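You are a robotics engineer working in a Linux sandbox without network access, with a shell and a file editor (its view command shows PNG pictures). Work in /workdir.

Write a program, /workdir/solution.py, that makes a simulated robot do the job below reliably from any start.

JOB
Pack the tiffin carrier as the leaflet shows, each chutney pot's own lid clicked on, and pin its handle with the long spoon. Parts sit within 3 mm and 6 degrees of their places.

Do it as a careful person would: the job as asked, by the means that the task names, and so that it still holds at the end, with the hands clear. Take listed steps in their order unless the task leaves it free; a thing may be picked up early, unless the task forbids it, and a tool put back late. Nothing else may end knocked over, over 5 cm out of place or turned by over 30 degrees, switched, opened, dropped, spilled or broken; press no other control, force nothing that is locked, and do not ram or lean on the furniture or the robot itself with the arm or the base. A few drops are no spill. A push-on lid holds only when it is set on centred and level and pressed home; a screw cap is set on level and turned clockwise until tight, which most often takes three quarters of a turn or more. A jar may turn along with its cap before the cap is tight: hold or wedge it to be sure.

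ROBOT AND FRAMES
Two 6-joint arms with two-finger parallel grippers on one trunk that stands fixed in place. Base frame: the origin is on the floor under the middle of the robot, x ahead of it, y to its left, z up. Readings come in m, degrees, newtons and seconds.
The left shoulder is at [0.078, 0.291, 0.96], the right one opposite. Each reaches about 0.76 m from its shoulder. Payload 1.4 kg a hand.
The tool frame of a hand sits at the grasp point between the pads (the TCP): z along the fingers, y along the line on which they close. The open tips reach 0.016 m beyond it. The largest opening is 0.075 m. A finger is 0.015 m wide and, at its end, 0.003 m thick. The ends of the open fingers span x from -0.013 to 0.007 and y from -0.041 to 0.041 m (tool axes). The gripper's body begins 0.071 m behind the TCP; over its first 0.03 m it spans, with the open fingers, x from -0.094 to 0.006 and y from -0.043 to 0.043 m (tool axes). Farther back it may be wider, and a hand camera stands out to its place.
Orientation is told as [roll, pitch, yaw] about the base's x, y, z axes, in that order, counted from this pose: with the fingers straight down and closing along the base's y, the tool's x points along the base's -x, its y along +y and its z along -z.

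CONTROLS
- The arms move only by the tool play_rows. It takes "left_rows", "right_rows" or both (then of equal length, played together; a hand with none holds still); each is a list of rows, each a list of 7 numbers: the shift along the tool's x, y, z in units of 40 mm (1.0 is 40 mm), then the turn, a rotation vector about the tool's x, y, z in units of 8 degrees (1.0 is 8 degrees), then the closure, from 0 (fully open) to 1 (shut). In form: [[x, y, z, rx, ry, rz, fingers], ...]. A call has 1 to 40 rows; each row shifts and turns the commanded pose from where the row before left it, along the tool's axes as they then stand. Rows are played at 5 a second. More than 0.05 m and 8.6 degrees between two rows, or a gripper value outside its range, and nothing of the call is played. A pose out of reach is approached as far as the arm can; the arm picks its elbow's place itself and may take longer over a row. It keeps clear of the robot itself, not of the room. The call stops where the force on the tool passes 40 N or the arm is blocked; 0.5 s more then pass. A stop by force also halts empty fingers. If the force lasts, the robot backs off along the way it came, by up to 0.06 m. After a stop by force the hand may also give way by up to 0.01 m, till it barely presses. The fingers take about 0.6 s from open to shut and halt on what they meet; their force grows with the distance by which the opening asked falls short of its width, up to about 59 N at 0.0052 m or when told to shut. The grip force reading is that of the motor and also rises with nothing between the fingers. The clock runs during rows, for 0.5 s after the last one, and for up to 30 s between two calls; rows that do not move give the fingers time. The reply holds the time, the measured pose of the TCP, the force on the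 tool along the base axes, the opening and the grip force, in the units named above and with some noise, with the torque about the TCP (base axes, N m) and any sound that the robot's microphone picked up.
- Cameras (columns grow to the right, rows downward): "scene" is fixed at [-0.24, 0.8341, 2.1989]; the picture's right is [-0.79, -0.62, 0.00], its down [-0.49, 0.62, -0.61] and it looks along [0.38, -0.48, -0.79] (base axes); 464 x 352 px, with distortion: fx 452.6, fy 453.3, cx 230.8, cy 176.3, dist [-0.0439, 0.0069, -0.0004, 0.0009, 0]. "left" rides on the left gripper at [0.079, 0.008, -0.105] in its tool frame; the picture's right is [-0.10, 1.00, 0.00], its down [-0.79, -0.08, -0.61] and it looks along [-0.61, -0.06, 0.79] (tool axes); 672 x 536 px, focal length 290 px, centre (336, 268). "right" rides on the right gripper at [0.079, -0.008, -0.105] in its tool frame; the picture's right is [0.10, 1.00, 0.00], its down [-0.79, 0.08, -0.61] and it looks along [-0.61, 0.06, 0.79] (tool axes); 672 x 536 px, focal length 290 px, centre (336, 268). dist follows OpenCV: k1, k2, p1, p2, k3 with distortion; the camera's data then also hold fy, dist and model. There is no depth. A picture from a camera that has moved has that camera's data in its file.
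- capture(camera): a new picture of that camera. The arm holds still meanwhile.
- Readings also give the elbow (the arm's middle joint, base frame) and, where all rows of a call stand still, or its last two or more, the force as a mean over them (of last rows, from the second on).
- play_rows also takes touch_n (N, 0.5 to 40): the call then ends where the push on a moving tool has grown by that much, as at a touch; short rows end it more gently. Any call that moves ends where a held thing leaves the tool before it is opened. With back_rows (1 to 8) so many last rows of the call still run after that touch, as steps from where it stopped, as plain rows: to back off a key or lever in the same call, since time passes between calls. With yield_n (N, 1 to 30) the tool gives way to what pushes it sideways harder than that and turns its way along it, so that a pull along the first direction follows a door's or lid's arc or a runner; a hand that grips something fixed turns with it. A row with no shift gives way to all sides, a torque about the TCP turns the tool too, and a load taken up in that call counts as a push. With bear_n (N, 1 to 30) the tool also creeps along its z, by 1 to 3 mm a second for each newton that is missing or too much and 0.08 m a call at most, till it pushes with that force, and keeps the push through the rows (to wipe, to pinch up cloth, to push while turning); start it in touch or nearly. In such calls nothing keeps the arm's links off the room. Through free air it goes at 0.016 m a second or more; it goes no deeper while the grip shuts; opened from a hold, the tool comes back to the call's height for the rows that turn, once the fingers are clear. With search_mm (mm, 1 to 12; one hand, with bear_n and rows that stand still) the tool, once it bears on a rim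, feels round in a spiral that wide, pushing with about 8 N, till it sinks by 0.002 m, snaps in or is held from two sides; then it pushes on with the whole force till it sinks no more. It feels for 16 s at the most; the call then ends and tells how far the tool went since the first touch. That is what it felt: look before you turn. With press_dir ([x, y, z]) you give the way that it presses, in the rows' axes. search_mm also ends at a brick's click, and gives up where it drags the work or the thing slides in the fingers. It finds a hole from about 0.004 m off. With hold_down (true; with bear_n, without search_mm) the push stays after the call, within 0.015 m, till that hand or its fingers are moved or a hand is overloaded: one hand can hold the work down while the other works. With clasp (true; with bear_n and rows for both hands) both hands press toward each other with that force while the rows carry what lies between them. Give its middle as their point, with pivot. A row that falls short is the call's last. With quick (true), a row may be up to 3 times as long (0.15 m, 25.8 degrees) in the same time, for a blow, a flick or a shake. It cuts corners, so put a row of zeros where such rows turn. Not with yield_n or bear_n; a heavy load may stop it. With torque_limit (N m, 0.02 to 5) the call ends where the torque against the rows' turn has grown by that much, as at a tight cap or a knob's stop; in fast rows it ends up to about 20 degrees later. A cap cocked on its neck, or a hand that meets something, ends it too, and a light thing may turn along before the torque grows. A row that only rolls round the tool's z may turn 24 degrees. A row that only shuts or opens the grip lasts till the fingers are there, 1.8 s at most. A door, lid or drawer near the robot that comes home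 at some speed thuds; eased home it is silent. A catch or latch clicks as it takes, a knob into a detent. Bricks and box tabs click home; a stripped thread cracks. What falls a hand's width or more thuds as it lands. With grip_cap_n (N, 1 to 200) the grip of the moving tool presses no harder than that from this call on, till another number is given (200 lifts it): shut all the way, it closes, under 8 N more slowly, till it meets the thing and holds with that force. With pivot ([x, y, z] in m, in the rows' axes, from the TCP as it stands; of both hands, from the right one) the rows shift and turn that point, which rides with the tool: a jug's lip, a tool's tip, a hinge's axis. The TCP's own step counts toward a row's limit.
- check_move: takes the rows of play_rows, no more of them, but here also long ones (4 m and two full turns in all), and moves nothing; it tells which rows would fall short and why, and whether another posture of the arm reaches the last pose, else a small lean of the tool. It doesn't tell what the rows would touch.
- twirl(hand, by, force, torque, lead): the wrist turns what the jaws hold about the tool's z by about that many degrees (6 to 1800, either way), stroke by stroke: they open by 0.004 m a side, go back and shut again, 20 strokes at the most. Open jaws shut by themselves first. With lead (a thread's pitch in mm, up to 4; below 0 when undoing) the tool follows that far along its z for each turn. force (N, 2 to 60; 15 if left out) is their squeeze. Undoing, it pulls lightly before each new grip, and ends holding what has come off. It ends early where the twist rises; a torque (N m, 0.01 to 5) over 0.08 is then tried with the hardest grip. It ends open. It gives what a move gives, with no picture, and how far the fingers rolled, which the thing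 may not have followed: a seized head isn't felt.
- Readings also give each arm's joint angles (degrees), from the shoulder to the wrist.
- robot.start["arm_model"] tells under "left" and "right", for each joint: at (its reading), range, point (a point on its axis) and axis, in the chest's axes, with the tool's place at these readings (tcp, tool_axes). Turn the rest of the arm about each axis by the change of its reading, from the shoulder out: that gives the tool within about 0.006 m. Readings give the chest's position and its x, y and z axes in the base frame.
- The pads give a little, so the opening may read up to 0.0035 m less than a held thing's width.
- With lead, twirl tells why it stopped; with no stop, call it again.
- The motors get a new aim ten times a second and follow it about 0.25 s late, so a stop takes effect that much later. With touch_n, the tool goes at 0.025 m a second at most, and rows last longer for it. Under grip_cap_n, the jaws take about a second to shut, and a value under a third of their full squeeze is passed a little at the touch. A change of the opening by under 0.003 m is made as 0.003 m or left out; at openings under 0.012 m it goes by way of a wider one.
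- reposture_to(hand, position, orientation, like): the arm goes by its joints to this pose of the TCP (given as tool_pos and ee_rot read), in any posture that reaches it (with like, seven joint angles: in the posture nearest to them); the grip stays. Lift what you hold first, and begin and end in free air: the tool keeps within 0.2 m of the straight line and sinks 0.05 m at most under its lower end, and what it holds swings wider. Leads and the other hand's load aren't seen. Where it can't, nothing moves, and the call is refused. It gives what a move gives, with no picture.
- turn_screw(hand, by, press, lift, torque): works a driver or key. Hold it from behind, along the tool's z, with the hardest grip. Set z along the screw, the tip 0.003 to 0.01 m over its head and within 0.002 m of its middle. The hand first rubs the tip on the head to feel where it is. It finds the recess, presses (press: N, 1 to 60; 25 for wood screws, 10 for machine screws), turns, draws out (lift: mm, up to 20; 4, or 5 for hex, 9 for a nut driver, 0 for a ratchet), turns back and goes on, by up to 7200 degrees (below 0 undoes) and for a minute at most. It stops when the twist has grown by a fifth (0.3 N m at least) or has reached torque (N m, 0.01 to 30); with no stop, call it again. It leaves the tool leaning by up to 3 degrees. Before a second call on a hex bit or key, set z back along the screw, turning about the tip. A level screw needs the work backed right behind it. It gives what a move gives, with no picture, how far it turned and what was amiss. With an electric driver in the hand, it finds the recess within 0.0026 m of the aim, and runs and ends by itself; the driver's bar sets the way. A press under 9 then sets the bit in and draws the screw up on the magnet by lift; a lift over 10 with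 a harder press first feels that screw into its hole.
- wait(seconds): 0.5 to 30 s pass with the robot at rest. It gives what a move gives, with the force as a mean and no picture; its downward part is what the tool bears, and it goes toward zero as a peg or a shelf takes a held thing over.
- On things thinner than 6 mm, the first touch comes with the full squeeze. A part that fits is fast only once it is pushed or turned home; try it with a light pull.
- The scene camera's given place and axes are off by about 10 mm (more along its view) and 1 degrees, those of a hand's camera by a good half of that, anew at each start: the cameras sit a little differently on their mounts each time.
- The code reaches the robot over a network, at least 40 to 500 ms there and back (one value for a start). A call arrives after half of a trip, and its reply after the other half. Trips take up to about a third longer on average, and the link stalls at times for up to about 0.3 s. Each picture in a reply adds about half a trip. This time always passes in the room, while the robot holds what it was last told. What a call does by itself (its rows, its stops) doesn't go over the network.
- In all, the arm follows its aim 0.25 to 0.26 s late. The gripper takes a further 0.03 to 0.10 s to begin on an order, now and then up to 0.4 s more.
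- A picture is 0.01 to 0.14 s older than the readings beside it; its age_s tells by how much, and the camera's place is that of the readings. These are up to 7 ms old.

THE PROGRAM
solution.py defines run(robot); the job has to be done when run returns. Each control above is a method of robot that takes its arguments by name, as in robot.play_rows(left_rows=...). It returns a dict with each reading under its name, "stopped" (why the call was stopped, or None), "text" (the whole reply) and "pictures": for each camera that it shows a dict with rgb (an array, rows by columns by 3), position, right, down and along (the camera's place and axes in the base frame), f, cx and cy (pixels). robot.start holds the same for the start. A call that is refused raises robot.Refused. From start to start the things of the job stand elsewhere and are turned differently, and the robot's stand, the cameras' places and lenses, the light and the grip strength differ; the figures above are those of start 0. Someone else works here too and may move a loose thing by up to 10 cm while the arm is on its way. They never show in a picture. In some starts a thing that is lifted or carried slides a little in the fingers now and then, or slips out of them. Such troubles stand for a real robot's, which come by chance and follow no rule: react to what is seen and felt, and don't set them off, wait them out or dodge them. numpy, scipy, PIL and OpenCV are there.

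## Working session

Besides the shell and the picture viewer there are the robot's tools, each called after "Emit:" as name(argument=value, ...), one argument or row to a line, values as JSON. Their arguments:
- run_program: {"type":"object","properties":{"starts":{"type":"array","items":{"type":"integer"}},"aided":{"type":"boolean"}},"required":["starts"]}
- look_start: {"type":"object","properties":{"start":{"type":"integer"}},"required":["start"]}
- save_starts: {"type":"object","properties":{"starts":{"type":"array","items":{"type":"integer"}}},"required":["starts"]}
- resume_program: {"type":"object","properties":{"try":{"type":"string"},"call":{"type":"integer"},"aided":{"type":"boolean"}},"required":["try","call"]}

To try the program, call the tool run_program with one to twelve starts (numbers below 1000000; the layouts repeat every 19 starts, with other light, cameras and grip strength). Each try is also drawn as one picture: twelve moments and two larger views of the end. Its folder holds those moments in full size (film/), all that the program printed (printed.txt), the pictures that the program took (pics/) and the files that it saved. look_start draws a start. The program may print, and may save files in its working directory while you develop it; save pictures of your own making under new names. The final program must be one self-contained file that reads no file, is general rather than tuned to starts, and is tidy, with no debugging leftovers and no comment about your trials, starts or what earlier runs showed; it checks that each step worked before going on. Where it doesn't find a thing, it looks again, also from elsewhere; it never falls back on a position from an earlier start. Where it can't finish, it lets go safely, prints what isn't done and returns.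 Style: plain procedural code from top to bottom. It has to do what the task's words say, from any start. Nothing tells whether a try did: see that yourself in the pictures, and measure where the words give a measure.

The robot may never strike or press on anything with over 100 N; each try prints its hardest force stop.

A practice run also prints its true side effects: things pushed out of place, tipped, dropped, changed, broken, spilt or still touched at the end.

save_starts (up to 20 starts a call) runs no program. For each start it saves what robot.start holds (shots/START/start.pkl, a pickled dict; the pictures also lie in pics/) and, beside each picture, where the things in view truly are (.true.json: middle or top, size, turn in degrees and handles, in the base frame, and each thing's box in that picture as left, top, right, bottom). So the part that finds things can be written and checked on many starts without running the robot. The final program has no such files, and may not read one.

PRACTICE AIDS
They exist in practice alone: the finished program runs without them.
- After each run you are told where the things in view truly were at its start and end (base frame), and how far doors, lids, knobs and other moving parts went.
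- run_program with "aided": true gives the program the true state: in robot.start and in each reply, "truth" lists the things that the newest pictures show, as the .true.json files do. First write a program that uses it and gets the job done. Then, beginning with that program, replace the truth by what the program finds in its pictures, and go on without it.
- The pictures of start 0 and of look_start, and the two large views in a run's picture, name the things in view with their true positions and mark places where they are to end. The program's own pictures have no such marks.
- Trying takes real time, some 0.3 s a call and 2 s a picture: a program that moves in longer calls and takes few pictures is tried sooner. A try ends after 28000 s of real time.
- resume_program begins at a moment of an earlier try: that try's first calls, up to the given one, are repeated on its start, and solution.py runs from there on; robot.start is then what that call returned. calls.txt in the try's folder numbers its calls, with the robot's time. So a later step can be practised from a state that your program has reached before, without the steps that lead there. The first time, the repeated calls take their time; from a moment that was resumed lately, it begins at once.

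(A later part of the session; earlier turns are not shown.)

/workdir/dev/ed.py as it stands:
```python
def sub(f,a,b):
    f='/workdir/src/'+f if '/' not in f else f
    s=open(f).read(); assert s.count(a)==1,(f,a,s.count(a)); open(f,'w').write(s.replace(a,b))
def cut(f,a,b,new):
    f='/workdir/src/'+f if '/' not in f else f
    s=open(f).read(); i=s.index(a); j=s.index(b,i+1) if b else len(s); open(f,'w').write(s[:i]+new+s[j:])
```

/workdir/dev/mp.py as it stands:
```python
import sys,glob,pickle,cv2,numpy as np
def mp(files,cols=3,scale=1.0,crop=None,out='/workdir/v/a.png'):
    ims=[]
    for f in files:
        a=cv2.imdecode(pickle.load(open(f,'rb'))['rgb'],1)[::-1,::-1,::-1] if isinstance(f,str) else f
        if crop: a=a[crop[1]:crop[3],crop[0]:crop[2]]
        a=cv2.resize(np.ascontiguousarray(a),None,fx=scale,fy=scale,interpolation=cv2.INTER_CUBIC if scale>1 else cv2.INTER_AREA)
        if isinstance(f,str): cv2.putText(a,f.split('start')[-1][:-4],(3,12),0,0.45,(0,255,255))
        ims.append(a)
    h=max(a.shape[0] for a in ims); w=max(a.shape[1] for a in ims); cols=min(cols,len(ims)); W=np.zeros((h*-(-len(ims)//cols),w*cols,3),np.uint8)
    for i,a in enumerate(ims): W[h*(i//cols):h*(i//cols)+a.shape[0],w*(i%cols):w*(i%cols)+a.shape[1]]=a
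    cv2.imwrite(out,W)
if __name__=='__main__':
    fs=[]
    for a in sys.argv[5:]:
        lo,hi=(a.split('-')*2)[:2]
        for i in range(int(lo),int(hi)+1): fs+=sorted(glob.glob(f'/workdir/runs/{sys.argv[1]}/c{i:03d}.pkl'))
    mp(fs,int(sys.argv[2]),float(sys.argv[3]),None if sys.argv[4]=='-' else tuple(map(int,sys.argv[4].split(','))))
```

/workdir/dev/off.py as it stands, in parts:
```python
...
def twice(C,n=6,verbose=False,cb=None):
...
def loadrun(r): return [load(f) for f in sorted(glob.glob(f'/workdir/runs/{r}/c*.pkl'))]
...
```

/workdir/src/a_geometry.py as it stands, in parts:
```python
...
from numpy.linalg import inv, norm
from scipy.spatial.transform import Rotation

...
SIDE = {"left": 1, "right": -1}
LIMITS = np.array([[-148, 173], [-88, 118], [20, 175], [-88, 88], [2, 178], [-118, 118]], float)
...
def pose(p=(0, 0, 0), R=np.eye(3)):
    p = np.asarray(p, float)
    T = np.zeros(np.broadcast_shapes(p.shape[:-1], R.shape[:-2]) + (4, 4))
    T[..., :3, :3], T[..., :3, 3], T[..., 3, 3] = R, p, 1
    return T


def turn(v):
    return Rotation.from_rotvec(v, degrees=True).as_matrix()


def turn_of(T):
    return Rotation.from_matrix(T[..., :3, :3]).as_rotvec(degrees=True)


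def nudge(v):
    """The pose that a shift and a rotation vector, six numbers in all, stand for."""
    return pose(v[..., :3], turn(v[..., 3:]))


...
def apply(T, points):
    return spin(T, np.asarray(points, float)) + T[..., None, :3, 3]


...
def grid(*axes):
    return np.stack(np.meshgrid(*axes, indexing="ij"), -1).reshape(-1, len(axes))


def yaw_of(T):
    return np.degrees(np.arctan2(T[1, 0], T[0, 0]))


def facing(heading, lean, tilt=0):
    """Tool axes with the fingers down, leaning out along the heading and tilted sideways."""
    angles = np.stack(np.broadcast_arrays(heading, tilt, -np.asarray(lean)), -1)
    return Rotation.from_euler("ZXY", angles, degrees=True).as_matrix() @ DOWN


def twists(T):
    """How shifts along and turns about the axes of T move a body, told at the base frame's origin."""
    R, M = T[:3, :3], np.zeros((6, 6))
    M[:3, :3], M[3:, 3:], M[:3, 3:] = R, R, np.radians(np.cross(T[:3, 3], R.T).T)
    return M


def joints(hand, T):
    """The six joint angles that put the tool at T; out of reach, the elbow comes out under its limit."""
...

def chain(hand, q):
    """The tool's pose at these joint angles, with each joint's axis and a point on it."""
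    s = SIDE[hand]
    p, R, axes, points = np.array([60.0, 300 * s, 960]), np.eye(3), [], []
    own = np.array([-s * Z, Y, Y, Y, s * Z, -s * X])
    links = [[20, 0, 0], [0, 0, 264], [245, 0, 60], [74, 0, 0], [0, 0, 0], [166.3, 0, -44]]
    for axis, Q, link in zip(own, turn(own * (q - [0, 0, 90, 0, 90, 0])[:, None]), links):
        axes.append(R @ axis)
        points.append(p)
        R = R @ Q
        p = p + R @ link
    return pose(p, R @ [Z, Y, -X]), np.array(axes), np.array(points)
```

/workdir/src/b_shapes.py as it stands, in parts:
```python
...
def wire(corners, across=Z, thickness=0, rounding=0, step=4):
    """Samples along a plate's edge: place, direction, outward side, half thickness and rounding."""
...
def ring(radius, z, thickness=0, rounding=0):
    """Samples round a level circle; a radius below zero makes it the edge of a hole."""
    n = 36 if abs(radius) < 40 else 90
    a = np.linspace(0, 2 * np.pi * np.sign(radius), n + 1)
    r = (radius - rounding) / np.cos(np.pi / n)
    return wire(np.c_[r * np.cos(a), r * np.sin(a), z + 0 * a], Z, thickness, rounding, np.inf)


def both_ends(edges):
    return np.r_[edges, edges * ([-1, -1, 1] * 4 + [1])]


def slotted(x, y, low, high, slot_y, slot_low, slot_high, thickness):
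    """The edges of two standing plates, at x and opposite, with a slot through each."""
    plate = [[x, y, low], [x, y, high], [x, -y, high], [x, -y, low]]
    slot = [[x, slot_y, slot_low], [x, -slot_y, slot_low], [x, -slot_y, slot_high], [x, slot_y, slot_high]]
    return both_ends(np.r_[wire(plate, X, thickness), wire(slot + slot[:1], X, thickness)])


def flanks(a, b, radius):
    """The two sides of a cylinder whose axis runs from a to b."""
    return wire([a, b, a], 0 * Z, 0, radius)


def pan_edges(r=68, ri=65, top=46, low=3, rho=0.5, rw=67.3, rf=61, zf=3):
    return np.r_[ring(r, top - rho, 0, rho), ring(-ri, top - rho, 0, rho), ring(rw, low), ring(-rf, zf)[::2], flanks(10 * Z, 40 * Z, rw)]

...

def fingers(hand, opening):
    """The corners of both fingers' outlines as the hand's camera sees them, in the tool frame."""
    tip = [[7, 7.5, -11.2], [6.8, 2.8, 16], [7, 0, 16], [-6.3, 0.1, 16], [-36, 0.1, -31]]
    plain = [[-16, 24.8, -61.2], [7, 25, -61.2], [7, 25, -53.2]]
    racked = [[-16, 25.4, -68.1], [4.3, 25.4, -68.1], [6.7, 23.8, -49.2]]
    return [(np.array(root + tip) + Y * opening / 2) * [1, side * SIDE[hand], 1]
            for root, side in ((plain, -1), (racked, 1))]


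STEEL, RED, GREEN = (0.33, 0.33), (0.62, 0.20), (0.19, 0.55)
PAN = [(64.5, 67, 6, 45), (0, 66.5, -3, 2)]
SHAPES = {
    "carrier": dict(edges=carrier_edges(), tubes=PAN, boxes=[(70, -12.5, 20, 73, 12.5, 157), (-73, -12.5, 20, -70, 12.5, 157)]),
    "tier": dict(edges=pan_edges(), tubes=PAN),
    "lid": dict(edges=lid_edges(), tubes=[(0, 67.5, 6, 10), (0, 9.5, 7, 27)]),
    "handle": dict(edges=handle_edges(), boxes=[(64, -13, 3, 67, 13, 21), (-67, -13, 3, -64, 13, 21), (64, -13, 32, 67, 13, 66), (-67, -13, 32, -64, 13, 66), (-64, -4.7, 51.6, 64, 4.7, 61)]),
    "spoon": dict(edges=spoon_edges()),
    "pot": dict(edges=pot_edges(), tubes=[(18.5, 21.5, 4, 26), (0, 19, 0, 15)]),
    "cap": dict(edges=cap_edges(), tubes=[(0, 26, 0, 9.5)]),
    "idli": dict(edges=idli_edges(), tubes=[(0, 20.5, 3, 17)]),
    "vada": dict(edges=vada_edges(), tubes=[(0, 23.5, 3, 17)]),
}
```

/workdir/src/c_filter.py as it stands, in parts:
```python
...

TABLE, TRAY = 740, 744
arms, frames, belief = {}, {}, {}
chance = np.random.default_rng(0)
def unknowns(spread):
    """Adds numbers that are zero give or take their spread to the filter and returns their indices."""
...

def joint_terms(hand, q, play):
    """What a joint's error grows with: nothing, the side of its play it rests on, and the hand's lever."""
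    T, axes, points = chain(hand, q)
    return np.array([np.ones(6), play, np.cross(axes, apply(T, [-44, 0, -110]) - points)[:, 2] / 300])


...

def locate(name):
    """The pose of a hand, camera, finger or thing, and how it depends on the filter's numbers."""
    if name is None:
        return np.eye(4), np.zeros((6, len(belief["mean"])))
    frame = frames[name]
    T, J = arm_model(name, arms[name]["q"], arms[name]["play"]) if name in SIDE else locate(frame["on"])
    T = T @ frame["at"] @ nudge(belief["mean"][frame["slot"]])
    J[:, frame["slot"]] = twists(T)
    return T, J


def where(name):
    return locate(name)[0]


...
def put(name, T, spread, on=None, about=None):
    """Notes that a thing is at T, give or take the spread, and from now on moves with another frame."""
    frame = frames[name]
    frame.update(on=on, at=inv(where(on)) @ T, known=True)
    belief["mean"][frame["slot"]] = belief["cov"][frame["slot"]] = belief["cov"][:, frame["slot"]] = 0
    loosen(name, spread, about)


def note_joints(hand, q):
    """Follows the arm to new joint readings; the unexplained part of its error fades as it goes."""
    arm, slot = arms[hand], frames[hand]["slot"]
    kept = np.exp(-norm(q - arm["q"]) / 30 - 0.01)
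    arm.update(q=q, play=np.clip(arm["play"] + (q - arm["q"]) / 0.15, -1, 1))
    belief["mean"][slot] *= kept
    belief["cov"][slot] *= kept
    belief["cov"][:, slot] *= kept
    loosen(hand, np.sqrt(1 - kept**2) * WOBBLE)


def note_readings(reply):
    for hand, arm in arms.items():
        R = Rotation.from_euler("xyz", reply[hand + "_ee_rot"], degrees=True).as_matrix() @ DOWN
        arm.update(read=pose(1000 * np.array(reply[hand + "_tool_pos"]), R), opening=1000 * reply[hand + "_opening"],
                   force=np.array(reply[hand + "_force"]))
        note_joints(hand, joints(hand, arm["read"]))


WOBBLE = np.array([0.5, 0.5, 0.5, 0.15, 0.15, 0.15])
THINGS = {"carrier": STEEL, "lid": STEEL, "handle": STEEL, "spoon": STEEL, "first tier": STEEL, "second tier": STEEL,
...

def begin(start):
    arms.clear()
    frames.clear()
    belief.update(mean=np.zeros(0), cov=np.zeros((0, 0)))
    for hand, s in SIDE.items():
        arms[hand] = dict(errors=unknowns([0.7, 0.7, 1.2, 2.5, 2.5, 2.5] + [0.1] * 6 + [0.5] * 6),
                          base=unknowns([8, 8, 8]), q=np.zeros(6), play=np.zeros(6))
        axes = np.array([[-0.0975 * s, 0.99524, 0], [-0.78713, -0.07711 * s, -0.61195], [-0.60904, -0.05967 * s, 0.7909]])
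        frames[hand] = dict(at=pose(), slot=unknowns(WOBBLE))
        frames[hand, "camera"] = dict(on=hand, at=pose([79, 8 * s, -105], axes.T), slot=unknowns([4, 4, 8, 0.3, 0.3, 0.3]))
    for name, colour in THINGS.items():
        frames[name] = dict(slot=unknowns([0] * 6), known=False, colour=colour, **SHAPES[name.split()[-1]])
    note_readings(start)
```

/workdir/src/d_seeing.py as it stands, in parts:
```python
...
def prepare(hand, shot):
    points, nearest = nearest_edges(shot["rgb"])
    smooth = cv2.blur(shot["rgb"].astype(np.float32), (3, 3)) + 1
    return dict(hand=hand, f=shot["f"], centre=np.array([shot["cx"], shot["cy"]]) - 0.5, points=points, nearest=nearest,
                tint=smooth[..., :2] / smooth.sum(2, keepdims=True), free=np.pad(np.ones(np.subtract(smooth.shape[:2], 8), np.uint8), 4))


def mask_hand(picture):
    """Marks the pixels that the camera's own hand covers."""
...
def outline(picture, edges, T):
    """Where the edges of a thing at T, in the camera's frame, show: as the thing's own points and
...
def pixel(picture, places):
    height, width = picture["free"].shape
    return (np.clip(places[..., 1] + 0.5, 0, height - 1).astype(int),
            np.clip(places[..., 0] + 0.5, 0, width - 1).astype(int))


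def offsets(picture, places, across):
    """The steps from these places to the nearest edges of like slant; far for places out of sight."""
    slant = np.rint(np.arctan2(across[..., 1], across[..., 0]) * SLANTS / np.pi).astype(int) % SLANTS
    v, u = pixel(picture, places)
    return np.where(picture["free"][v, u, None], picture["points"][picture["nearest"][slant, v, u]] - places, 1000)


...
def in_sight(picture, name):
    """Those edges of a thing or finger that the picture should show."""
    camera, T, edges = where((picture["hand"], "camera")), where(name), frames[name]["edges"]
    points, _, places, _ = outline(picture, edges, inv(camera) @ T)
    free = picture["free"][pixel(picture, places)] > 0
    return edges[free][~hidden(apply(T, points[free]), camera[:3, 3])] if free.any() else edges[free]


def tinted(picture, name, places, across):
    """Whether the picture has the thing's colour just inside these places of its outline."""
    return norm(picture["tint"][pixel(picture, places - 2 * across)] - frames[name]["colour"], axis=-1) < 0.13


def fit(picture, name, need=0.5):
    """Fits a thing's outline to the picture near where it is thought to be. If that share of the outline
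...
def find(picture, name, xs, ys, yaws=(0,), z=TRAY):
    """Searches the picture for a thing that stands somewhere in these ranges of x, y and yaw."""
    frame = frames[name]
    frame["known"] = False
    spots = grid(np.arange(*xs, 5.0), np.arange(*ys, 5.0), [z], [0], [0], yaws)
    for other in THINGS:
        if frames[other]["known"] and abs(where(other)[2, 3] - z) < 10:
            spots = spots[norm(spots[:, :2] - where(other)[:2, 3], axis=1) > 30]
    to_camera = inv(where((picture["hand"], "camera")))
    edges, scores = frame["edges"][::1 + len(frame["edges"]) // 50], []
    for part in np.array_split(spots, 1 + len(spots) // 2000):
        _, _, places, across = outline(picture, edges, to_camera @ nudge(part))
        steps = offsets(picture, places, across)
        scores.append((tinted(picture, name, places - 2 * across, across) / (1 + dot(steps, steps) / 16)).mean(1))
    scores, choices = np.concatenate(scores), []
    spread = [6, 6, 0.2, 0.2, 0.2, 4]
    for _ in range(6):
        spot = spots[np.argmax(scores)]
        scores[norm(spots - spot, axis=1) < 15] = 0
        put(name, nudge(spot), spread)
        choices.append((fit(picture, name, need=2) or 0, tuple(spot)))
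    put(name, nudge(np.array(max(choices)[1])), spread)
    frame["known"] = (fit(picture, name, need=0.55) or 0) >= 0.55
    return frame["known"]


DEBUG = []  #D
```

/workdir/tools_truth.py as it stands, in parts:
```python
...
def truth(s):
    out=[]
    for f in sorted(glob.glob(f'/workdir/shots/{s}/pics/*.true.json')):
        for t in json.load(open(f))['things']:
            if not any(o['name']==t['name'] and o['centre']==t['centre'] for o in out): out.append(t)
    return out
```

```bash
cd /workdir/dev; cp ../src/b_shapes.py b_shapes_param.py; python3 - <<'EOF'
from ed import *
cut('b_shapes.py','def pan_edges','def fingers','''def pan(low, floor):
    return np.r_[ring(68.1, 45.2), ring(-64.6, 45.2), ring(67.2, low), ring(-floor, 3.3)[::2], flanks(10 * Z, 40 * Z, 67.2)]


def handle_edges():
    a = np.radians(np.linspace(90, 36, 5))
    quarter = np.r_[17 * np.c_[np.cos(a), np.sin(a)], [[59, 10], [59, 17.6], [77.5, 17.6], [77.5, 15.2], [68.4, 15.2]]]
    quarter = np.c_[quarter, np.full(len(quarter), 1.9)]
    return np.r_[both_ends(wire(np.r_[quarter * [1, -1, 1], quarter[::-1]], Z, 3.8)), ring(-11.1, 1.9, 3.8)[::2],
                 slotted(65.6, 13.1, 6, 65.8, 7.9, 22.8, 31.1, 2.8), flanks([-60, 0, 57.4], [60, 0, 57.4], 7.1)]


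def spoon_edges():
    a = np.linspace(-2.6, 2.6, 25)
    stem = np.array([[64, 5.9, 12], [-103, 5.9, 12], [-108.7, 2.8, 12]])
    return np.r_[wire(np.r_[stem, stem[::-1] * [1, -1, 1]], Z, 2.85),
                 wire(np.c_[87.3 + 22 * np.cos(a), 15.7 * np.sin(a), np.full(len(a), 13.6)])]


''')
cut('b_shapes.py','STEEL, RED',None,'''PAN = [(64.5, 67, 6, 45), (0, 66.5, -3, 2)]
SHAPES = {
    "carrier": dict(edges=np.r_[pan(3, 66.5), slotted(71.55, 13, 48, 173, 7.9, 156.7, 164.9, 2.7)], tubes=PAN,
                    boxes=[(x, -13, 20, x + 3, 13, 157) for x in (-73, 70)]),
    "tier": dict(edges=pan(5, 61.8), tubes=PAN),
    "lid": dict(edges=np.r_[ring(67.6, 7, 3.7), ring(9.7, 25, 0, 2)[::2], ring(9.7, 9.2)[::2], flanks(11 * Z, 24 * Z, 9.7)],
                tubes=[(0, 67.5, 5, 9), (0, 9.5, 7, 26)]),
    "handle": dict(edges=handle_edges(), boxes=[(-64, -5, 52.4, 64, 5, 62.4), (-68, -10, 0, -12, 10, 3.8), (12, -10, 0, 68, 10, 3.8)]
                   + [(x, -13, low, x + 3, 13, high) for x in (-67, 64) for low, high in ((3, 22), (32, 66))]),
    "spoon": dict(edges=spoon_edges(), boxes=[(-104, -6, 10.5, 65, 6, 13.5)]),
    "pot": dict(edges=np.r_[ring(22.1, 25.4, 0, 0.4), ring(-18.25, 25.4, 0, 0.4), ring(21.15, 3.3, 0, 3.3), flanks(4 * Z, 24 * Z, 21.15)],
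                tubes=[(18.5, 21, 4, 25.5), (0, 19, 0, 15)]),
    "cap": dict(edges=ring(25.25, 4.7, 8.9, 0.3), tubes=[(0, 25.2, 0, 9.4)]),
    "idli": dict(edges=ring(23.05, 9.6, 0, 7.6), tubes=[(0, 21, 4.5, 14.7)]),
    "vada": dict(edges=ring(26, 9.95, 0, 9.6), tubes=[(0, 23.5, 3.5, 16.5)]),
}
STEEL, RED, GREEN = (0.33, 0.33), (0.62, 0.20), (0.19, 0.55)


''')
EOF
cat > ev.py <<'EOF'
from off import *
sys.path.insert(0,'/workdir'); from tools_truth import truth
KIND={'tiffin carrier':'carrier','tiffin lid':'lid','carrying handle':'handle','long tiffin spoon':'spoon','mint chutney pot':'green pot','tomato chutney pot':'red pot','green pot lid':'green cap','steel tier':'tier','idli':'idli','vada':'vada'}
def compare(s):
    A=[];B=[];N=[]
    for t in truth(s):
        c=np.array(t['centre'][:2])*1000; ns=[n for n in THINGS if n.endswith(KIND[t['name']]) and frames[n]['known']]
        if not ns: print('missing',t['name']); continue
        n=min(ns,key=lambda n:norm(where(n)[:2,3]-c)); A.append(where(n)[:2,3]@[1,1j]); B.append(c@[1,1j]); N.append(n)
    A=np.array(A);B=np.array(B); a=A-A.mean(); b=B-B.mean(); r=(a.conj()*b).sum(); e=a*r/abs(r)-b
    return 'shift %.0f rot %.1f scale %.4f err '%(abs(A.mean()-B.mean()),np.angle(r,1),abs(r)/(abs(a)**2).sum())+' '.join('%.1f'%abs(x) for x in e)
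if __name__=='__main__':
  TINT={}
  for r in sys.argv[1:]:
    C=loadrun(r); W=[]
    def cb(c,pic,D):
        W.append(belief['mean'][frames[c['hand']]['slot']].copy())
        for n in THINGS:
            if frames[n]['known']:
                e=in_sight(pic,n)
                if len(e)>20:
                    _,_,u,a=outline(pic,e,inv(where((c['hand'],'camera')))@where(n)); TINT.setdefault(n.split()[-1] if 'cap' not in n and 'pot' not in n else n,[]).append(np.median(pic['tint'][pixel(pic,u-2*a)],0))
    twice(C,cb=cb); s=int(r.split('start')[1]); print(r,compare(s),'wobble',np.std(W[12:],0))
    for h in SIDE: print('   ',belief['mean'][arms[h]['errors']],belief['mean'][arms[h]['base']])
  for k,v in TINT.items(): print(k,np.percentile(v,[2,50,98],axis=0).T.round(2).tolist())
EOF
python3 ev.py 010_start{0,2,7,9,13,15} 005_start{1,5,11}
```

```text
010_start0 shift 14 rot -0.2 scale 0.9988 err 0.2 0.7 0.7 0.7 0.5 0.6 0.5 0.3 0.5 0.4 0.2 0.3 0.6 0.6 0.6 0.4 wobble [0.33 0.51 0.45 0.1  0.08 0.1 ]
    [-0.44 -0.49 -0.04  1.55 -1.63  0.99 -0.09 -0.02 -0.03 -0.04  0.05  0.02  0.   -0.38 -0.44 -1.23 -0.32  0.  ] [-5.18  7.07  1.83]
    [-0.04 -0.57 -0.92 -3.66 -0.15  2.22 -0.08  0.01  0.01 -0.04  0.09 -0.03  0.   -0.36 -0.7  -0.6  -0.16 -0.  ] [-28.89   2.44   1.67]
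010_start2 shift 9 rot -0.1 scale 0.9984 err 0.1 0.2 0.2 0.6 0.4 0.6 1.0 0.7 0.7 0.4 0.7 1.0 0.7 0.8 0.7 0.4 wobble [0.29 0.27 0.23 0.11 0.07 0.1 ]
    [ 0.37 -0.45 -0.11 -1.71  1.59 -1.01 -0.07 -0.   -0.02 -0.05  0.03 -0.01  0.   -0.28 -0.5  -0.83 -0.23 -0.  ] [-12.32   3.65   3.36]
    [ 0.38 -0.37 -0.3  -2.02  1.24  2.38 -0.11 -0.    0.03 -0.02  0.02 -0.04  0.   -0.29 -0.31 -0.87 -0.35  0.  ] [-14.29   5.     2.7 ]
010_start7 shift 22 rot -0.9 scale 0.9986 err 0.5 0.3 0.3 1.0 0.9 0.2 1.1 0.4 0.4 0.6 0.5 0.6 0.6 0.4 0.8 0.8 wobble [0.29 0.52 0.4  0.12 0.09 0.13]
    [-1.1  -0.72  0.14  1.24 -0.96 -0.   -0.02  0.01 -0.03 -0.01  0.07 -0.    0.   -0.35 -0.62 -1.35  0.08  0.  ] [-17.34  -1.3    1.81]
    [ 0.58 -0.42 -0.73 -2.86 -0.24  2.76 -0.09  0.05  0.06  0.   -0.06  0.01  0.   -0.3  -0.62 -0.97 -0.27  0.  ] [-30.39  -4.34   2.31]
010_start9 shift 3 rot -0.6 scale 0.9996 err 0.4 0.5 0.2 0.2 0.7 0.3 0.1 0.5 0.5 0.4 0.3 0.4 0.4 0.7 0.5 0.4 wobble [0.27 0.4  0.41 0.18 0.12 0.17]
    [ 0.12 -0.49  0.55  0.95  2.16  3.38 -0.06 -0.02 -0.07 -0.1  -0.05 -0.02  0.   -0.19 -0.51 -1.12  0.18 -0.  ] [ 4.73 -4.2   2.87]
    [ 0.44 -0.01 -0.53  1.38 -0.33  1.   -0.12  0.03  0.06  0.02 -0.06 -0.02  0.   -0.14 -0.7  -1.16 -0.31 -0.  ] [ 7.83 -5.73  1.44]
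010_start13 shift 11 rot -0.2 scale 0.9986 err 0.1 0.7 0.5 0.6 1.0 0.6 0.9 0.3 0.2 0.4 0.1 0.2 0.5 0.7 0.5 0.3 wobble [0.41 0.54 0.2  0.13 0.09 0.15]
    [-0.06 -0.52  0.54 -1.14  0.14 -4.57 -0.09 -0.01 -0.03 -0.02 -0.01 -0.09  0.   -0.18 -0.48 -0.67 -0.3  -0.  ] [9.1  1.78 4.03]
    [ 0.2   0.16 -0.89  4.83  0.48  0.69 -0.15 -0.01  0.06  0.02 -0.04 -0.08  0.    0.04 -0.71 -1.14 -0.3   0.  ] [28.98  4.72 -2.48]
010_start15 shift 15 rot 5.3 scale 0.9140 err 19.3 17.7 16.4 16.2 17.6 43.4 40.0 33.0 28.9 12.2 10.4 12.0 261.7 5.2 20.5 31.8 wobble [0.39 0.43 0.42 0.17 0.12 0.12]
    [ 2.21  0.55 -0.18 -0.29  2.01 -0.38 -0.11 -0.1  -0.1  -0.08  0.03 -0.06  0.   -0.01 -0.58 -1.21 -0.09 -0.  ] [ 3.14 13.85  5.15]
    [-1.   -0.18 -0.2  -1.38  1.97 -2.57 -0.1  -0.01 -0.03 -0.08 -0.01 -0.    0.   -0.23 -0.57 -0.88 -0.07  0.  ] [-19.26  18.47   4.03]
missing mint chutney pot
missing green pot lid
005_start1 shift 13 rot 0.2 scale 0.9564 err 18.5 18.7 57.5 18.6 18.6 13.9 15.2 17.6 76.7 18.4 18.5 14.2 18.5 63.3 wobble [0.45 0.52 0.45 0.15 0.13 0.1 ]
    [ 1.05  0.78  0.03  2.97  2.64  3.46 -0.    0.01 -0.   -0.    0.   -0.    0.   -0.4  -0.   -0.    0.    0.  ] [24.61 -3.77  5.47]
    [ 0.31  0.05 -0.13  1.75  2.22  0.94 -0.04  0.01  0.   -0.   -0.05 -0.04  0.   -0.15 -0.57 -0.96 -0.71 -0.  ] [18.36 12.02  2.62]
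missing mint chutney pot
missing tomato chutney pot
missing green pot lid
005_start5 shift 4 rot 1.8 scale 0.9869 err 7.4 73.6 11.5 12.5 13.6 3.3 2.6 10.1 11.5 12.9 5.0 12.1 31.7 wobble [0.4  0.47 0.49 0.1  0.07 0.1 ]
    [ 0.48  0.06 -0.44 -1.62  2.35 -2.34 -0.01 -0.   -0.    0.    0.    0.    0.   -0.03  0.06 -0.    0.    0.  ] [10.52 -7.09  1.09]
    [-0.75 -0.12 -0.36 -3.05  0.48 -3.72 -0.05  0.   -0.   -0.01 -0.12 -0.04  0.   -0.3  -0.17 -0.81 -0.46  0.  ] [-7.72  2.09  4.72]
missing mint chutney pot
missing green pot lid
005_start11 shift 6 rot -1.5 scale 0.9641 err 20.8 19.0 57.7 18.8 18.8 26.2 13.2 15.2 74.6 20.6 20.7 23.4 22.8 60.0 wobble [0.51 0.49 0.48 0.14 0.11 0.11]
    [-1.06  0.58 -0.3   0.28 -1.22 -5.61  0.02 -0.01 -0.   -0.   -0.    0.01  0.   -0.3   0.04  0.   -0.   -0.  ] [ 5.98 31.38  2.23]
    [ 2.53  0.16  0.43  0.43 -0.39  3.75 -0.05  0.01 -0.01 -0.03 -0.02 -0.04  0.   -0.12 -0.14 -1.73 -0.55  0.  ] [ 9.62 -2.62  5.51]
carrier [[0.32, 0.34, 0.36], [0.34, 0.34, 0.35]]
handle [[0.33, 0.34, 0.36], [0.32, 0.33, 0.34]]
spoon [[0.32, 0.35, 0.37], [0.26, 0.33, 0.35]]
red pot [[0.41, 0.57, 0.61], [0.22, 0.23, 0.32]]
idli [[0.33, 0.35, 0.36], [0.28, 0.34, 0.34]]
vada [[0.45, 0.48, 0.5], [0.31, 0.33, 0.33]]
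lid [[0.32, 0.35, 0.4], [0.33, 0.34, 0.35]]
tier [[0.32, 0.34, 0.37], [0.33, 0.34, 0.35]]
green pot [[0.25, 0.28, 0.34], [0.38, 0.45, 0.47]]
red cap [[0.47, 0.59, 0.63], [0.2, 0.22, 0.28]]
green cap [[0.25, 0.27, 0.3], [0.41, 0.46, 0.48]]
```

```bash
cd /workdir/dev; python3 - <<'EOF'
from ed import *
cut('a_geometry.py','def chain',None,'''def chain(hand, q):
    """The tool's pose at these joint angles, with each joint's axis and a point on it."""
    s = SIDE[hand]
    p, R, axes, points = np.zeros(q.shape[:-1] + (3,)) + [60, 300 * s, 960], turn(0 * q[..., :3]), [], []
    links = [[20, 0, 0], [0, 0, 264], [245, 0, 60], [74, 0, 0], [0, 0, 0], [166.3, 0, -44]]
    for axis, angle, link in zip([-s * Z, Y, Y, Y, s * Z, -s * X], (q - [0, 0, 90, 0, 90, 0]).T, links):
        axes.append(R @ axis)
        points.append(p)
        R = R @ turn(np.multiply.outer(angle, axis))
        p = p + R @ link
    return pose(p, R @ [Z, Y, -X]), np.stack(axes, -2), np.stack(points, -2)


''')
cut('c_filter.py','def joint_terms','def locate','''def joint_errors(hand, q, play):
    """How far the joints are from their readings, and the terms which that is made of:
    an offset, the side of its play that a joint rests on, and the lever of the hand's weight."""
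    T, axes, points = chain(hand, q)
    lever = np.cross(axes, apply(T, [[-44, 0, -110]]) - points)[..., 2] / 300
    terms = np.stack(np.broadcast_arrays(1, play, lever), -2)
    return (terms * (USUAL_ERRORS + belief["mean"][arms[hand]["errors"]].reshape(3, 6))).sum(-2), terms


def arm_model(hand):
    """Where the tool is by the joint readings, and how that depends on the filter's numbers."""
    arm, base = arms[hand], belief["mean"][arms[hand]["base"]]
    errors, terms = joint_errors(hand, arm["q"], arm["play"])
    T, axes, points = chain(hand, arm["q"] + errors)
    J = np.zeros((6, len(belief["mean"])))
    J[:, arm["errors"]] = np.tile(np.c_[np.radians(np.cross(points + base, axes)), axes].T, 3) * terms.ravel()
    J[:3, arm["base"]] = np.eye(3)
    return pose(base) @ T, J


''')
sub('c_filter.py','arm_model(name, arms[name]["q"], arms[name]["play"])','arm_model(name)')
sub('c_filter.py','/ 0.15, -1, 1)','/ 0.1, -1, 1)')
cut('c_filter.py','WOBBLE = np','def begin','')
sub('c_filter.py','TABLE, TRAY = 740, 744\n','''USUAL_ERRORS = np.array([[0, 0, 0, 0, 0, 0], [-0.09, 0, 0, -0.03, 0, -0.03], [0, -0.25, -0.55, -1, -0.25, 0]])
ERROR_SPREAD = np.array([[0.7, 0.6, 0.8, 2.5, 2, 3], [0.04, 0.03, 0.04, 0.05, 0.07, 0.05], [0, 0.2, 0.25, 0.4, 0.3, 0]])
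WOBBLE = np.array([0.5, 0.6, 0.5, 0.15, 0.12, 0.15])
''')
cut('c_filter.py','def begin',None,'''def begin(start):
    """Sets the filter up. Whatever the joints' errors, the fingertips begin near where they are read."""
    arms.clear()
    frames.clear()
    belief.update(mean=np.zeros(0), cov=np.zeros((0, 0)))
    for hand, s in SIDE.items():
        arms[hand] = dict(errors=unknowns(ERROR_SPREAD.ravel()), base=unknowns([40] * 3), q=np.zeros(6), play=np.zeros(6),
                          sag=np.zeros(6), friction=FRICTION.copy(), closure=0.0, holds=None)
        axes = np.array([[-0.0975 * s, 0.99524, 0], [-0.78713, -0.07711 * s, -0.61195], [-0.60904, -0.05967 * s, 0.7909]])
        frames[hand] = dict(at=pose(), slot=unknowns(WOBBLE))
        frames[hand, "camera"] = dict(on=hand, at=pose([79, 8 * s, -105], axes.T), slot=unknowns([4, 4, 8, 0.3, 0.3, 0.3]))
    for name, colour in THINGS.items():
        frames[name] = dict(slot=unknowns([0] * 6), known=False, on=None, colour=colour, **SHAPES[name.split()[-1]])
    note_readings(start)
    for hand, arm in arms.items():
        arm["aim"] = arm["read"]
        J = (inv(twists(arm["read"])) @ arm_model(hand)[1])[:3]
        belief["cov"] -= belief["cov"] @ J.T @ inv(J @ belief["cov"] @ J.T + 7**2 * np.eye(3)) @ J @ belief["cov"]


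''')
sub('a_geometry.py','DOWN = ','FRICTION = np.array([0.17, 0.55, 0.42, 0.38, 0.28, 0.27])\nDOWN = ')
cut('b_shapes.py','STEEL, RED',None,'''for kind, radius in dict(carrier=68, tier=68, lid=68, handle=17, spoon=6, pot=22, cap=25.5, idli=23, vada=26).items():
    edges = SHAPES[kind]["edges"]
    cloud = [edges[:, :3] + edges[:, 6:9] * edges[:, 12:]]
    for inner, outer, low, high in SHAPES[kind].get("tubes", []):
        cloud += [ring(r, z)[::3, :3] for r in np.arange(outer, inner, -15) for z in np.arange(high, low, -12)]
    SHAPES[kind].update(radius=radius, cloud=np.concatenate(cloud)[np.r_[edges[:, 6:9].any(1) | (kind == "handle"), np.ones(sum(map(len, cloud[1:])), bool)]])

STEEL, RED, GREEN, BROWN = (0.34, 0.34), (0.59, 0.22), (0.25, 0.48), (0.5, 0.33)
IDLIS = [nth + " idli" for nth in ("first", "second", "third", "fourth")]
VADAS = [nth + " vada" for nth in ("first", "second", "third")]
TIERS = ["first tier", "second tier"]
ON_TRAY = {"left": {"green pot": GREEN, "red pot": RED, "green cap": GREEN, "red cap": RED,
                    **dict.fromkeys(TIERS + ["lid"], STEEL)},
           "right": {**dict.fromkeys(VADAS, BROWN), **dict.fromkeys(IDLIS + ["spoon", "handle"], STEEL)}}
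THINGS = {**ON_TRAY["left"], **ON_TRAY["right"], "carrier": STEEL}
TABLE, TRAY = 740, 744


''')
sub('d_seeing.py','''where(other)[:2, 3], axis=1) > 30]''','''where(other)[:2, 3], axis=1) > frame["radius"] + frames[other]["radius"] - 8]''')
sub('d_seeing.py','''axis=-1) < 0.13''','''axis=-1) < 0.1''')
EOF
cat > ../src/e_moving.py <<'EOF'
# ---------------------------------------------------------------- moving

OPEN = 75


def angles_for(hand, T):
    """The true joint angles that put the tool at T."""
    mean = belief["mean"]
    return joints(hand, pose(-mean[arms[hand]["base"]]) @ T @ inv(nudge(mean[frames[hand]["slot"]])))


def pose_at(hand, q):
    mean = belief["mean"]
    return pose(mean[arms[hand]["base"]]) @ chain(hand, q)[0] @ nudge(mean[frames[hand]["slot"]])


def reach(hand, T):
    """How many degrees the joints stay inside their limits with the tool at T."""
    true = angles_for(hand, T)
    q = true - belief["mean"][arms[hand]["errors"]][:6]
    return np.minimum(np.minimum(q, true) - LIMITS[:, 0], LIMITS[:, 1] - q).min(-1)


def obstacles(hand, but=()):
    """Points on the other hand and on all things that this hand does not hold."""
    other = "left" if hand == "right" else "right"
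    half = arms[other]["opening"] / 2
    body = np.r_[grid([-94, -44, 7], [-half - 25, 0, half + 25], [-55, -100]), grid([0], [-half, half], [16, -20]),
                 grid([50, 100], [0], [-117]), grid([-75, -13], [-31, 31], [-140, -180])]
    return np.concatenate([apply(where(other), body)] + [apply(where(name), frames[name]["cloud"]) for name in THINGS
                                                         if frames[name]["known"] and name not in (arms[hand]["holds"], *but)])


def hand_gap(T, opening, points):
    """The least distance from the hand at each of the poses T to the points."""
    points = points[cKDTree(apply(T, [[-10, 0, -80]])[:, 0]).query(points, distance_upper_bound=170)[0] < 170]
    gaps = []
    for part in np.array_split(T, 1 + len(T) // 100):
        x, y, z = np.moveaxis(apply(inv(part), points), -1, 0).astype(np.float32)
        y = np.abs(y)
        out, axis = y - opening / 2, np.hypot(x + 44, y)
        back = np.minimum(out - 2.8 - 0.17 * (16 - z), 0.92 * (out - 7.5 + 0.43 * (z + 11.2)))
        solids = [(-out, out - 25.5, back, x - 7, z - 16, -70 - z, 0.8 * (-x - 6.3 - 0.75 * (16 - z))),
                  (np.abs(x + 43.5) - 50.5, out - 25.5, np.abs(z + 65) - 7),
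                  (np.abs(x + 44) - 50, y - 43, np.abs(z + 86) - 15),
                  (axis - 33, z + 85),
                  (np.abs(x - 30) - 72, y - 20, np.abs(z + 117) - 14)]
        gaps.append(np.min([np.max(faces, 0) for faces in solids], (0, 2), initial=50))
    return np.concatenate(gaps)


def clearance(hand, T, points):
    """The least distance from the hand and what it holds, at each of the poses T, to the points and the room."""
    arm = arms[hand]
    corners = np.r_[grid([-6, 7], [-40, 40], [16]), grid([-94, 100], [-60, 60], [-60])]
    gaps = hand_gap(T, arm["opening"], points)
    if arm["holds"]:
        load = apply(inv(where(hand)) @ where(arm["holds"]), frames[arm["holds"]]["cloud"][::2])
        gaps = np.minimum(gaps, cKDTree(points).query(apply(T, load), distance_upper_bound=50)[0].min(1))
        corners = np.r_[corners, load]
    corners = apply(T, corners)
    return np.min([gaps, corners[..., 2].min(1) - TRAY - 10], 0)


def play(robot, hand, aims, **options):
    """Sends the commanded pose through the aims, rounded as the robot rounds its rows."""
    arm, rows = arms[hand], []
    for aim in aims:
        step = inv(arm["aim"]) @ aim
        step = np.r_[step[:3, 3].round(1), turn_of(step).round(2)]
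        arm["aim"] = arm["aim"] @ nudge(step)
        rows.append([*(step / [40, 40, 40, 8, 8, 8]).tolist(), arm["closure"]])
    for first in range(0, len(rows), 40):
        reply = robot.play_rows(**{hand + "_rows": rows[first:first + 40]}, **options)
        if reply["stopped"]:
            break
    return reply


def drive(robot, hand, path, free=True):
    """Takes the joints through a path of true angles. Each is commanded ahead by its friction and sag,
    which are learnt from moves through free air. Returns whether the path was played to its end."""
    arm = arms[hand]
    steps = np.diff(path, axis=0, prepend=[angles_for(hand, where(hand))])
    ways = np.sign(steps) * (np.abs(steps) > [0.025, 0.025, 0.03, 0.05, 0.06, 0.08])
    sides = [arm["play"]]
    for way in ways:
        sides.append(np.where(way, way, sides[-1]))
    readings = path - joint_errors(hand, path, np.array(sides[1:]))[0]
    reply = play(robot, hand, chain(hand, readings + arm["sag"] + ways * arm["friction"])[0])
    if len(path) > 2 and not reply["stopped"]:
        note_joints(hand, readings[-1] - np.clip(readings[-1] - readings[max(0, len(path) - 6)], -2, 2))
    note_readings(reply)
    miss = readings[-1] - arm["q"]
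    LOG("drive", hand, len(path), "miss", miss, "way", ways[-1], "sag", arm["sag"], "fr", arm["friction"], "err", (where(hand) - pose_at(hand, path[-1]))[:3, 3], "F", arm["force"], reply["stopped"] or "", file="moves.txt")  #D
    if reply["stopped"]:
        arm["aim"] = arm["read"]
    elif free:
        arm["sag"] += np.clip(0.8 * miss - np.clip(0.4 * miss, -0.04, 0.04), -1.5, 1.5)
        arm["friction"] = np.clip(arm["friction"] + np.clip(0.2 * miss, -0.03, 0.03) * ways[-1], FRICTION / 3, FRICTION * 3)
    return not reply["stopped"]


def line(A, B, shares):
    shares = np.asarray(shares)[:, None]
    return pose(A[:3, 3] + shares * (B - A)[:3, 3], A[:3, :3] @ turn(shares * turn_of(inv(A) @ B)))


def distance(A, B):
    """How far two poses are apart, a degree counting as a millimetre."""
    return np.hypot(norm((A - B)[..., :3, 3], axis=-1), norm(turn_of(inv(A) @ B), axis=-1))


def eased(n):
    return (1 - np.cos(np.pi * np.arange(1, n + 1) / n)) / 2


def slide(robot, hand, T, pace=6, free=True):
    """Moves the tool straight to T, by about so many mm a row."""
    now = where(hand)
    path = line(now, T, eased(int(np.ceil(distance(now, T) / pace + 1e-6))))
    if reach(hand, path).min() < -2:
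        raise RuntimeError(f"the {hand} arm cannot reach")
    return drive(robot, hand, angles_for(hand, path), free)


def settle(robot, hand, T, within=0.6, tries=6):
    """Corrects the tool in free air till it is at T."""
    for _ in range(tries):
        if distance(where(hand), T) < within:
            break
        slide(robot, hand, T, 3)
    LOG("settle", hand, _, (where(hand) - T)[:3, 3], turn_of(where(hand) @ inv(T)))  #D


def travel(robot, hand, T):
    """Takes the tool to T along a curve that keeps clear of everything and keeps its load about level."""
    now, points, held = where(hand), obstacles(hand), arms[hand]["holds"]
    first, last = angles_for(hand, now), angles_for(hand, T)
    ends = clearance(hand, np.array([now, T]), points)
    up = inv(now)[:3, :3] @ Z
    best = (-np.inf, None)
    for attempt in range(150):
        vias = line(now, T, [1 / 3, 2 / 3])
        if attempt:
            vias = line(now, T, np.sort(chance.random(2)))
            vias = pose(vias[:, :3, 3] + (chance.normal(size=(2, 3)) + Z) * min(20 + 4 * attempt, 120), vias[:, :3, :3])
        knots = np.vstack([first, np.clip(angles_for(hand, vias), LIMITS[:, 0] + 8, LIMITS[:, 1] - 8), last])
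        if attempt % 2 == 0:
            knots[1:3, 3:] = np.linspace(first, last, 4)[1:3, 3:]
        t = np.linspace(0, 1, 41)[:, None]
        poses = pose_at(hand, np.hstack([(1 - t)**3, 3 * t * (1 - t)**2, 3 * t**2 * (1 - t), t**3]) @ knots)
        gone = np.r_[0, np.cumsum(np.hypot(distance(poses[1:], poses[:-1]), 5 * norm(turn_of(inv(poses[1:]) @ poses[:-1]), axis=1)))]
        wanted = np.minimum(18, np.minimum(ends[0] - 1 + gone / 8, ends[1] - 1 + (gone[-1] - gone) / 8))
        spare = (clearance(hand, poses, points) - wanted).min()
        if held:
            spare = min(spare, 15 - np.degrees(np.arccos((poses[:, 2, :3] @ up).min().clip(-1, 1))))
        if spare > best[0]:
            best = (spare, poses, gone)
        if spare >= 0:
            break
    spare, poses, gone = best
    LOG("travel", hand, T[:3, 3], "attempts", attempt, "spare %.1f" % spare, "ends", ends, "len %.0f" % gone[-1])  #D
    if spare < -8:
        raise RuntimeError(f"the {hand} hand has no free way")
    marks = eased(int(gone[-1] / (16 if held else 22)) + 2) * gone[-1]
    return drive(robot, hand, np.array([np.interp(marks, gone, q) for q in angles_for(hand, poses).T]).T)


def grip(robot, hand, opening, force=200):
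    arms[hand]["closure"] = float(np.clip(1 - opening / OPEN, 0, 1))
    note_readings(play(robot, hand, [arms[hand]["aim"]] * 2, grip_cap_n=force))
    LOG("grip", hand, opening, force, "->", arms[hand]["opening"])  #D


def viewpoint(hand, target, heading, lean, away, slant=0.3):
    """The reachable, free pose that comes nearest to looking at the target in this way."""
    options = grid(heading + np.arange(-60, 61, 15), lean + np.arange(-20, 41, 5), away + np.arange(-40, 101, 20), slant + np.array([-0.15, 0, 0.15]))
    R = facing(options[:, 0], options[:, 1])
    sight = np.c_[-options[:, 3], 0 * options[:, 3], np.sqrt(1 - options[:, 3]**2)] * options[:, 2:3] + [79, 0, -105]
    poses = pose(target - (R @ sight[..., None])[..., 0], R)
    order = np.argsort(norm((options - [heading, lean, away, slant]) / [15, 8, 30, 0.12], axis=1))
    poses = poses[order[reach(hand, poses[order]) > 5]]
    for part in np.array_split(poses, 20):
        free = part[clearance(hand, part, obstacles(hand)) > 25] if len(part) else part
        if len(free):
            return free[0]
    raise RuntimeError(f"the {hand} camera has no place to look from")


EOF
sed -i 's/^from scipy.spatial.transform/from scipy.spatial import cKDTree\nfrom scipy.spatial.transform/' ../src/a_geometry.py
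cat > ../src/f_survey.py <<'EOF'
# ---------------------------------------------------------------- looking around


def study(hand, shot):
    """Fits the fingers and all known things to a picture; notes in it what share of each was found."""
    picture, opening = prepare(hand, shot), arms[hand]["opening"]
    if opening > 40 and not arms[hand]["holds"]:
        frames[hand]["edges"] = np.concatenate([wire(corners, 0 * Z, step=2.5) for corners in fingers(hand, opening)])
        fit(picture, hand, 0.6)
    mask_hand(picture)
    eye = where((hand, "camera"))[:3, 3]
    ranges = {name: norm(where(name)[:3, 3] - eye) for name in THINGS if frames[name]["known"]}
    picture["shares"] = {name: fit(picture, name) for name in sorted(ranges, key=ranges.get) if ranges[name] < 450}
    return picture


def look(robot, hand):
    return study(hand, robot.capture(camera=hand)["pictures"][hand])


def search_tray(picture):
    """Looks for the carrier and for those things of this hand's tray that are not known yet."""
    hand = picture["hand"]
    for name in ON_TRAY[hand]:
        if not frames[name]["known"]:
            yaws = (-95, -90, -85) if name in ("spoon", "handle") else (0,)
            find(picture, name, (290, 700), sorted((0, 560 * SIDE[hand])), yaws)
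    if not frames["carrier"]["known"]:
        find(picture, "carrier", (430, 650), (-180, 180), np.arange(-132, -50, 6), TABLE)


def middle_of(hand):
    places = [where(name)[:3, 3] for name in ON_TRAY[hand] if frames[name]["known"]]
    return np.mean(places, 0) if places else np.array([500, 280 * SIDE[hand], TRAY])


def survey(robot):
    """Finds all things and calibrates both arms by looking at them from many sides."""
    views, prior = [], belief["cov"].copy()
    doubts = dict.fromkeys(THINGS, 0)
    for hand, s in (("right", -1), ("left", 1)):
        travel(robot, hand, pose([400, 280 * s, 965], facing(0, 0)))
        for target, heading, lean, away in [(None, 0, 0, 0), (hand, 0, 5, 330), (hand, 15, 10, 300), (hand, 45, 5, 270), (hand, 0, 35, 260),
                                            (hand, -40, 20, 270), (hand, -70, 10, 260), ("carrier", -35, 25, 290), ("carrier", -65, 35, 280)]:
            if target == hand:
                travel(robot, hand, viewpoint(hand, middle_of(hand), heading * s, lean, away, 0.4))
            elif target and frames[target]["known"]:
                travel(robot, hand, viewpoint(hand, where(target)[:3, 3] + 60 * Z, heading * s, lean, away))
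            shot = robot.capture(camera=hand)["pictures"][hand]
            views.append((hand, arms[hand]["q"], arms[hand]["play"], shot))
            picture = study(hand, shot)
            for name, share in picture["shares"].items():
                if share is not None:
                    doubts[name] += 1 if share < 0.5 else -0.5
                    if doubts[name] >= 1:
                        frames[name]["known"], doubts[name] = False, 0
            search_tray(picture)
        travel(robot, hand, pose([330, 330 * s, 950], facing(0, 5)))
    belief["cov"] = prior
    for name in THINGS:
        if frames[name]["known"]:
            T = where(name)
            put(name, nudge(np.r_[T[:2, 3], TABLE if name == "carrier" else TRAY, 0, 0, yaw_of(T)]), [6, 6, 0.2, 0.2, 0.2, 4])
    for hand, q, side, shot in views + [(hand, arm["q"], arm["play"], None) for hand, arm in arms.items()]:
        note_joints(hand, q)
        arms[hand]["play"] = side
        if shot:
            study(hand, shot)


EOF
cat > dbg.py <<'EOF'


# ---- dev only
import pickle, time, traceback, base64, zlib
np.set_printoptions(precision=2, suppress=True, linewidth=250)
DEV = dict(calls=0, clock=0, pics=0, truth=None, rec=[])
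KIND = {'tiffin carrier': 'carrier', 'tiffin lid': 'lid', 'carrying handle': 'handle', 'long tiffin spoon': 'spoon', 'mint chutney pot': 'green pot', 'tomato chutney pot': 'red pot', 'green pot lid': 'green cap', 'red pot lid': 'red cap', 'steel tier': 'tier', 'idli': 'idli', 'vada': 'vada'}
def LOG(*a, file='log.txt'):
    with open(file, 'a') as f: print('%d' % DEV['calls'], *a, file=f)
def SHORT(n): return ''.join(w[:2] for w in n.split()) if ' ' in n else n[:3]
def STATE():
    return dict(arms=arms, belief=belief, frames={k: {a: b for a, b in v.items() if a not in ('edges', 'cloud', 'tubes', 'boxes', 'colour', 'radius')} for k, v in frames.items()}, calls=DEV['calls'], pics=DEV['pics'])
def RESTORE(s):
    arms.update(s['arms']); belief.update(s['belief'])
    for k, v in s['frames'].items(): frames[k].update(v)
    DEV.update(calls=s['calls'], pics=s['pics'])
def MARK(tag):
    LOG('=====', tag, 'clock', DEV['clock'], 'cpu %.0f' % time.process_time()); pickle.dump(STATE(), open('m_%s.pkl' % tag.replace(' ', '_'), 'wb'))
def DRAW(pic, rgb, k=1):
    a = (255 * (rgb[..., ::-1] / 255)**0.8).astype(np.uint8); h = pic['hand']; a = cv2.resize(a, None, fx=k, fy=k, interpolation=cv2.INTER_CUBIC)
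    for n in [n for n in THINGS if frames[n]['known']]:
        e = in_sight(pic, n)
        if len(e):
            _, _, u, ac = outline(pic, e, inv(where((h, 'camera'))) @ where(n)); d = norm(offsets(pic, u, ac), axis=1)
            for p, dd in zip(u, d): cv2.circle(a, tuple(int(v) for v in ((p + .5) * k - .5) * 16), 10, (0, 255, 0) if dd < 1.3 else (0, 0, 255), -1, cv2.LINE_AA, 4)
    return np.ascontiguousarray(a[::-1, ::-1])
_study = study
def study(hand, shot, *a, **k):
    DEV['pics'] += 1; n = DEV['pics']
    if DEBUG: LOG('  found', ' '.join('%s:%s:%s:%s' % (SHORT(d[0]), *d[1:]) for d in DEBUG), file='finds.txt')
    DEBUG.clear(); s = STATE(); s = dict(s, belief={k: v for k, v in belief.items()})
    pickle.dump(dict(state=s, hand=hand, shot=dict(shot, rgb=cv2.imencode('.png', shot['rgb'])[1]), truth=DEV['truth']), open('p%03d.pkl' % n, 'wb'))
    pic = _study(hand, shot, *a, **k)
    LOG('pic', n, hand, ' '.join('%s:%s:%s:%s' % (SHORT(d[0]), *d[1:]) for d in DEBUG)); DEBUG.clear()
    im = DRAW(pic, shot['rgb']); cv2.putText(im, '%d %s' % (n, hand), (3, 14), 0, 0.5, (0, 255, 255)); cv2.imwrite('o%03d.jpg' % n, im, [1, 92])
    return pic
def TRUTH(tag=''):
    tr = DEV['truth'] or []; C = [t for t in tr if t['name'] == 'tiffin carrier']
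    if C:
        Ci = inv(nudge(np.r_[np.array(C[0]['centre'][:2]) * 1000, 740, 0, 0, C[0]['yaw']])); out = []
        for t in tr:
            p = apply(Ci, [np.array(t['centre']) * 1000])[0]
            if norm(p[:2]) < 100 and t is not C[0]: out.append('%s(%.1f %.1f %.0f t%s)' % (KIND.get(t['name'], t['name']), p[0], p[1], t['foot_top_z'][0] * 1000 - 740, t['tilt']))
        LOG('TRUTH', tag, C[0]['centre'], C[0]['yaw'], C[0]['tilt'], *out)
class REC:
    def __init__(s, r): s.r = r; s.start = r.start; s.Refused = r.Refused
    def __getattr__(s, name):
        def call(**k):
            DEV['calls'] += 1; r = getattr(s.r, name)(**k)
            if name == 'capture': DEV['truth'] = r.get('truth')
            else:
                DEV['clock'] = r.get('clock'); DEV['rec'].append((DEV['calls'], {h: arms[h]['aim'] for h in arms}, {a: b for a, b in r.items() if a not in ('pictures', 'truth')}))
                if r.get('stopped') or 'sound' in r['text'] or 'click' in r['text'] or 'thud' in r['text']: LOG('!!', r.get('stopped'), {a: b for a, b in r.items() if 'sound' in a}, r['text'][:150].replace('\n', ' | '))
            return r
        return call
_run = run
def run(robot):
    t = time.time()
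    try: _run(REC(robot))
    except Exception: print(traceback.format_exc()[-700:]); LOG(traceback.format_exc())
    pickle.dump(DEV['rec'], open('rec.pkl', 'wb')); MARK('end'); print('real %.0f cpu %.0f pics %d' % (time.time() - t, time.process_time(), DEV['pics']))
EOF
cat > build.py <<'EOF'
#!/usr/bin/env python3
"""build.py [final] | [exp.py [state.pkl]]"""
import sys,glob,base64,zlib
src=''.join(open(f).read() for f in sorted(glob.glob('/workdir/src/[a-z]_*.py')))
if sys.argv[1:]==['final']:
    src=''.join(l for l in src.splitlines(True) if not l.rstrip().endswith('#D'))
    while '\n\n\n\n' in src: src=src.replace('\n\n\n\n','\n\n\n')
else:
    if len(sys.argv)>2: src+='\nSAVED=%r\n'%base64.b64encode(zlib.compress(open(sys.argv[2],'rb').read()))+'def RESUME(robot):\n    begin(robot.start if "left_tool_pos" in robot.start else FAKE); RESTORE(pickle.loads(zlib.decompress(base64.b64decode(SAVED))))\nFAKE={h+k:v for h in ("left","right") for k,v in dict(_tool_pos=[.3,0,.95],_ee_rot=[0,0,0],_opening=.075,_force=[0,0,0]).items()}\n'
    if len(sys.argv)>1: src+=open(sys.argv[1]).read()
    src+=open('/workdir/dev/dbg.py').read()
compile(src,'s','exec'); open('/workdir/solution.py','w').write(src); print(len(src.splitlines()),'lines')
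EOF
cat > x1.py <<'EOF'
def run(robot):
    begin(robot.start); survey(robot); MARK('surveyed')
    for n in THINGS: LOG(n, where(n)[:3,3] if frames[n]['known'] else None)
    travel(robot,'right',pose([330,-200,960],facing(90,50)))
    for h,l in ((0,0),(-90,0),(-90,75),(-45,0),(50,0)):
        travel(robot,'left',pose([330,80 if l==0 else -20,930 if l==0 else 1000],facing(h,l))); look(robot,'right')
    travel(robot,'left',pose([330,330,950],facing(0,5)))
    for i in range(8):
        T=pose([430,-200,850]+chance.uniform(-40,40,3),facing(chance.uniform(0,60),chance.uniform(5,30))); travel(robot,'right',T); settle(robot,'right',T,0.5,8); slide(robot,'right',pose(-20*Z)@T,3)
EOF
python3 build.py x1.py
```

```text
818 lines
```

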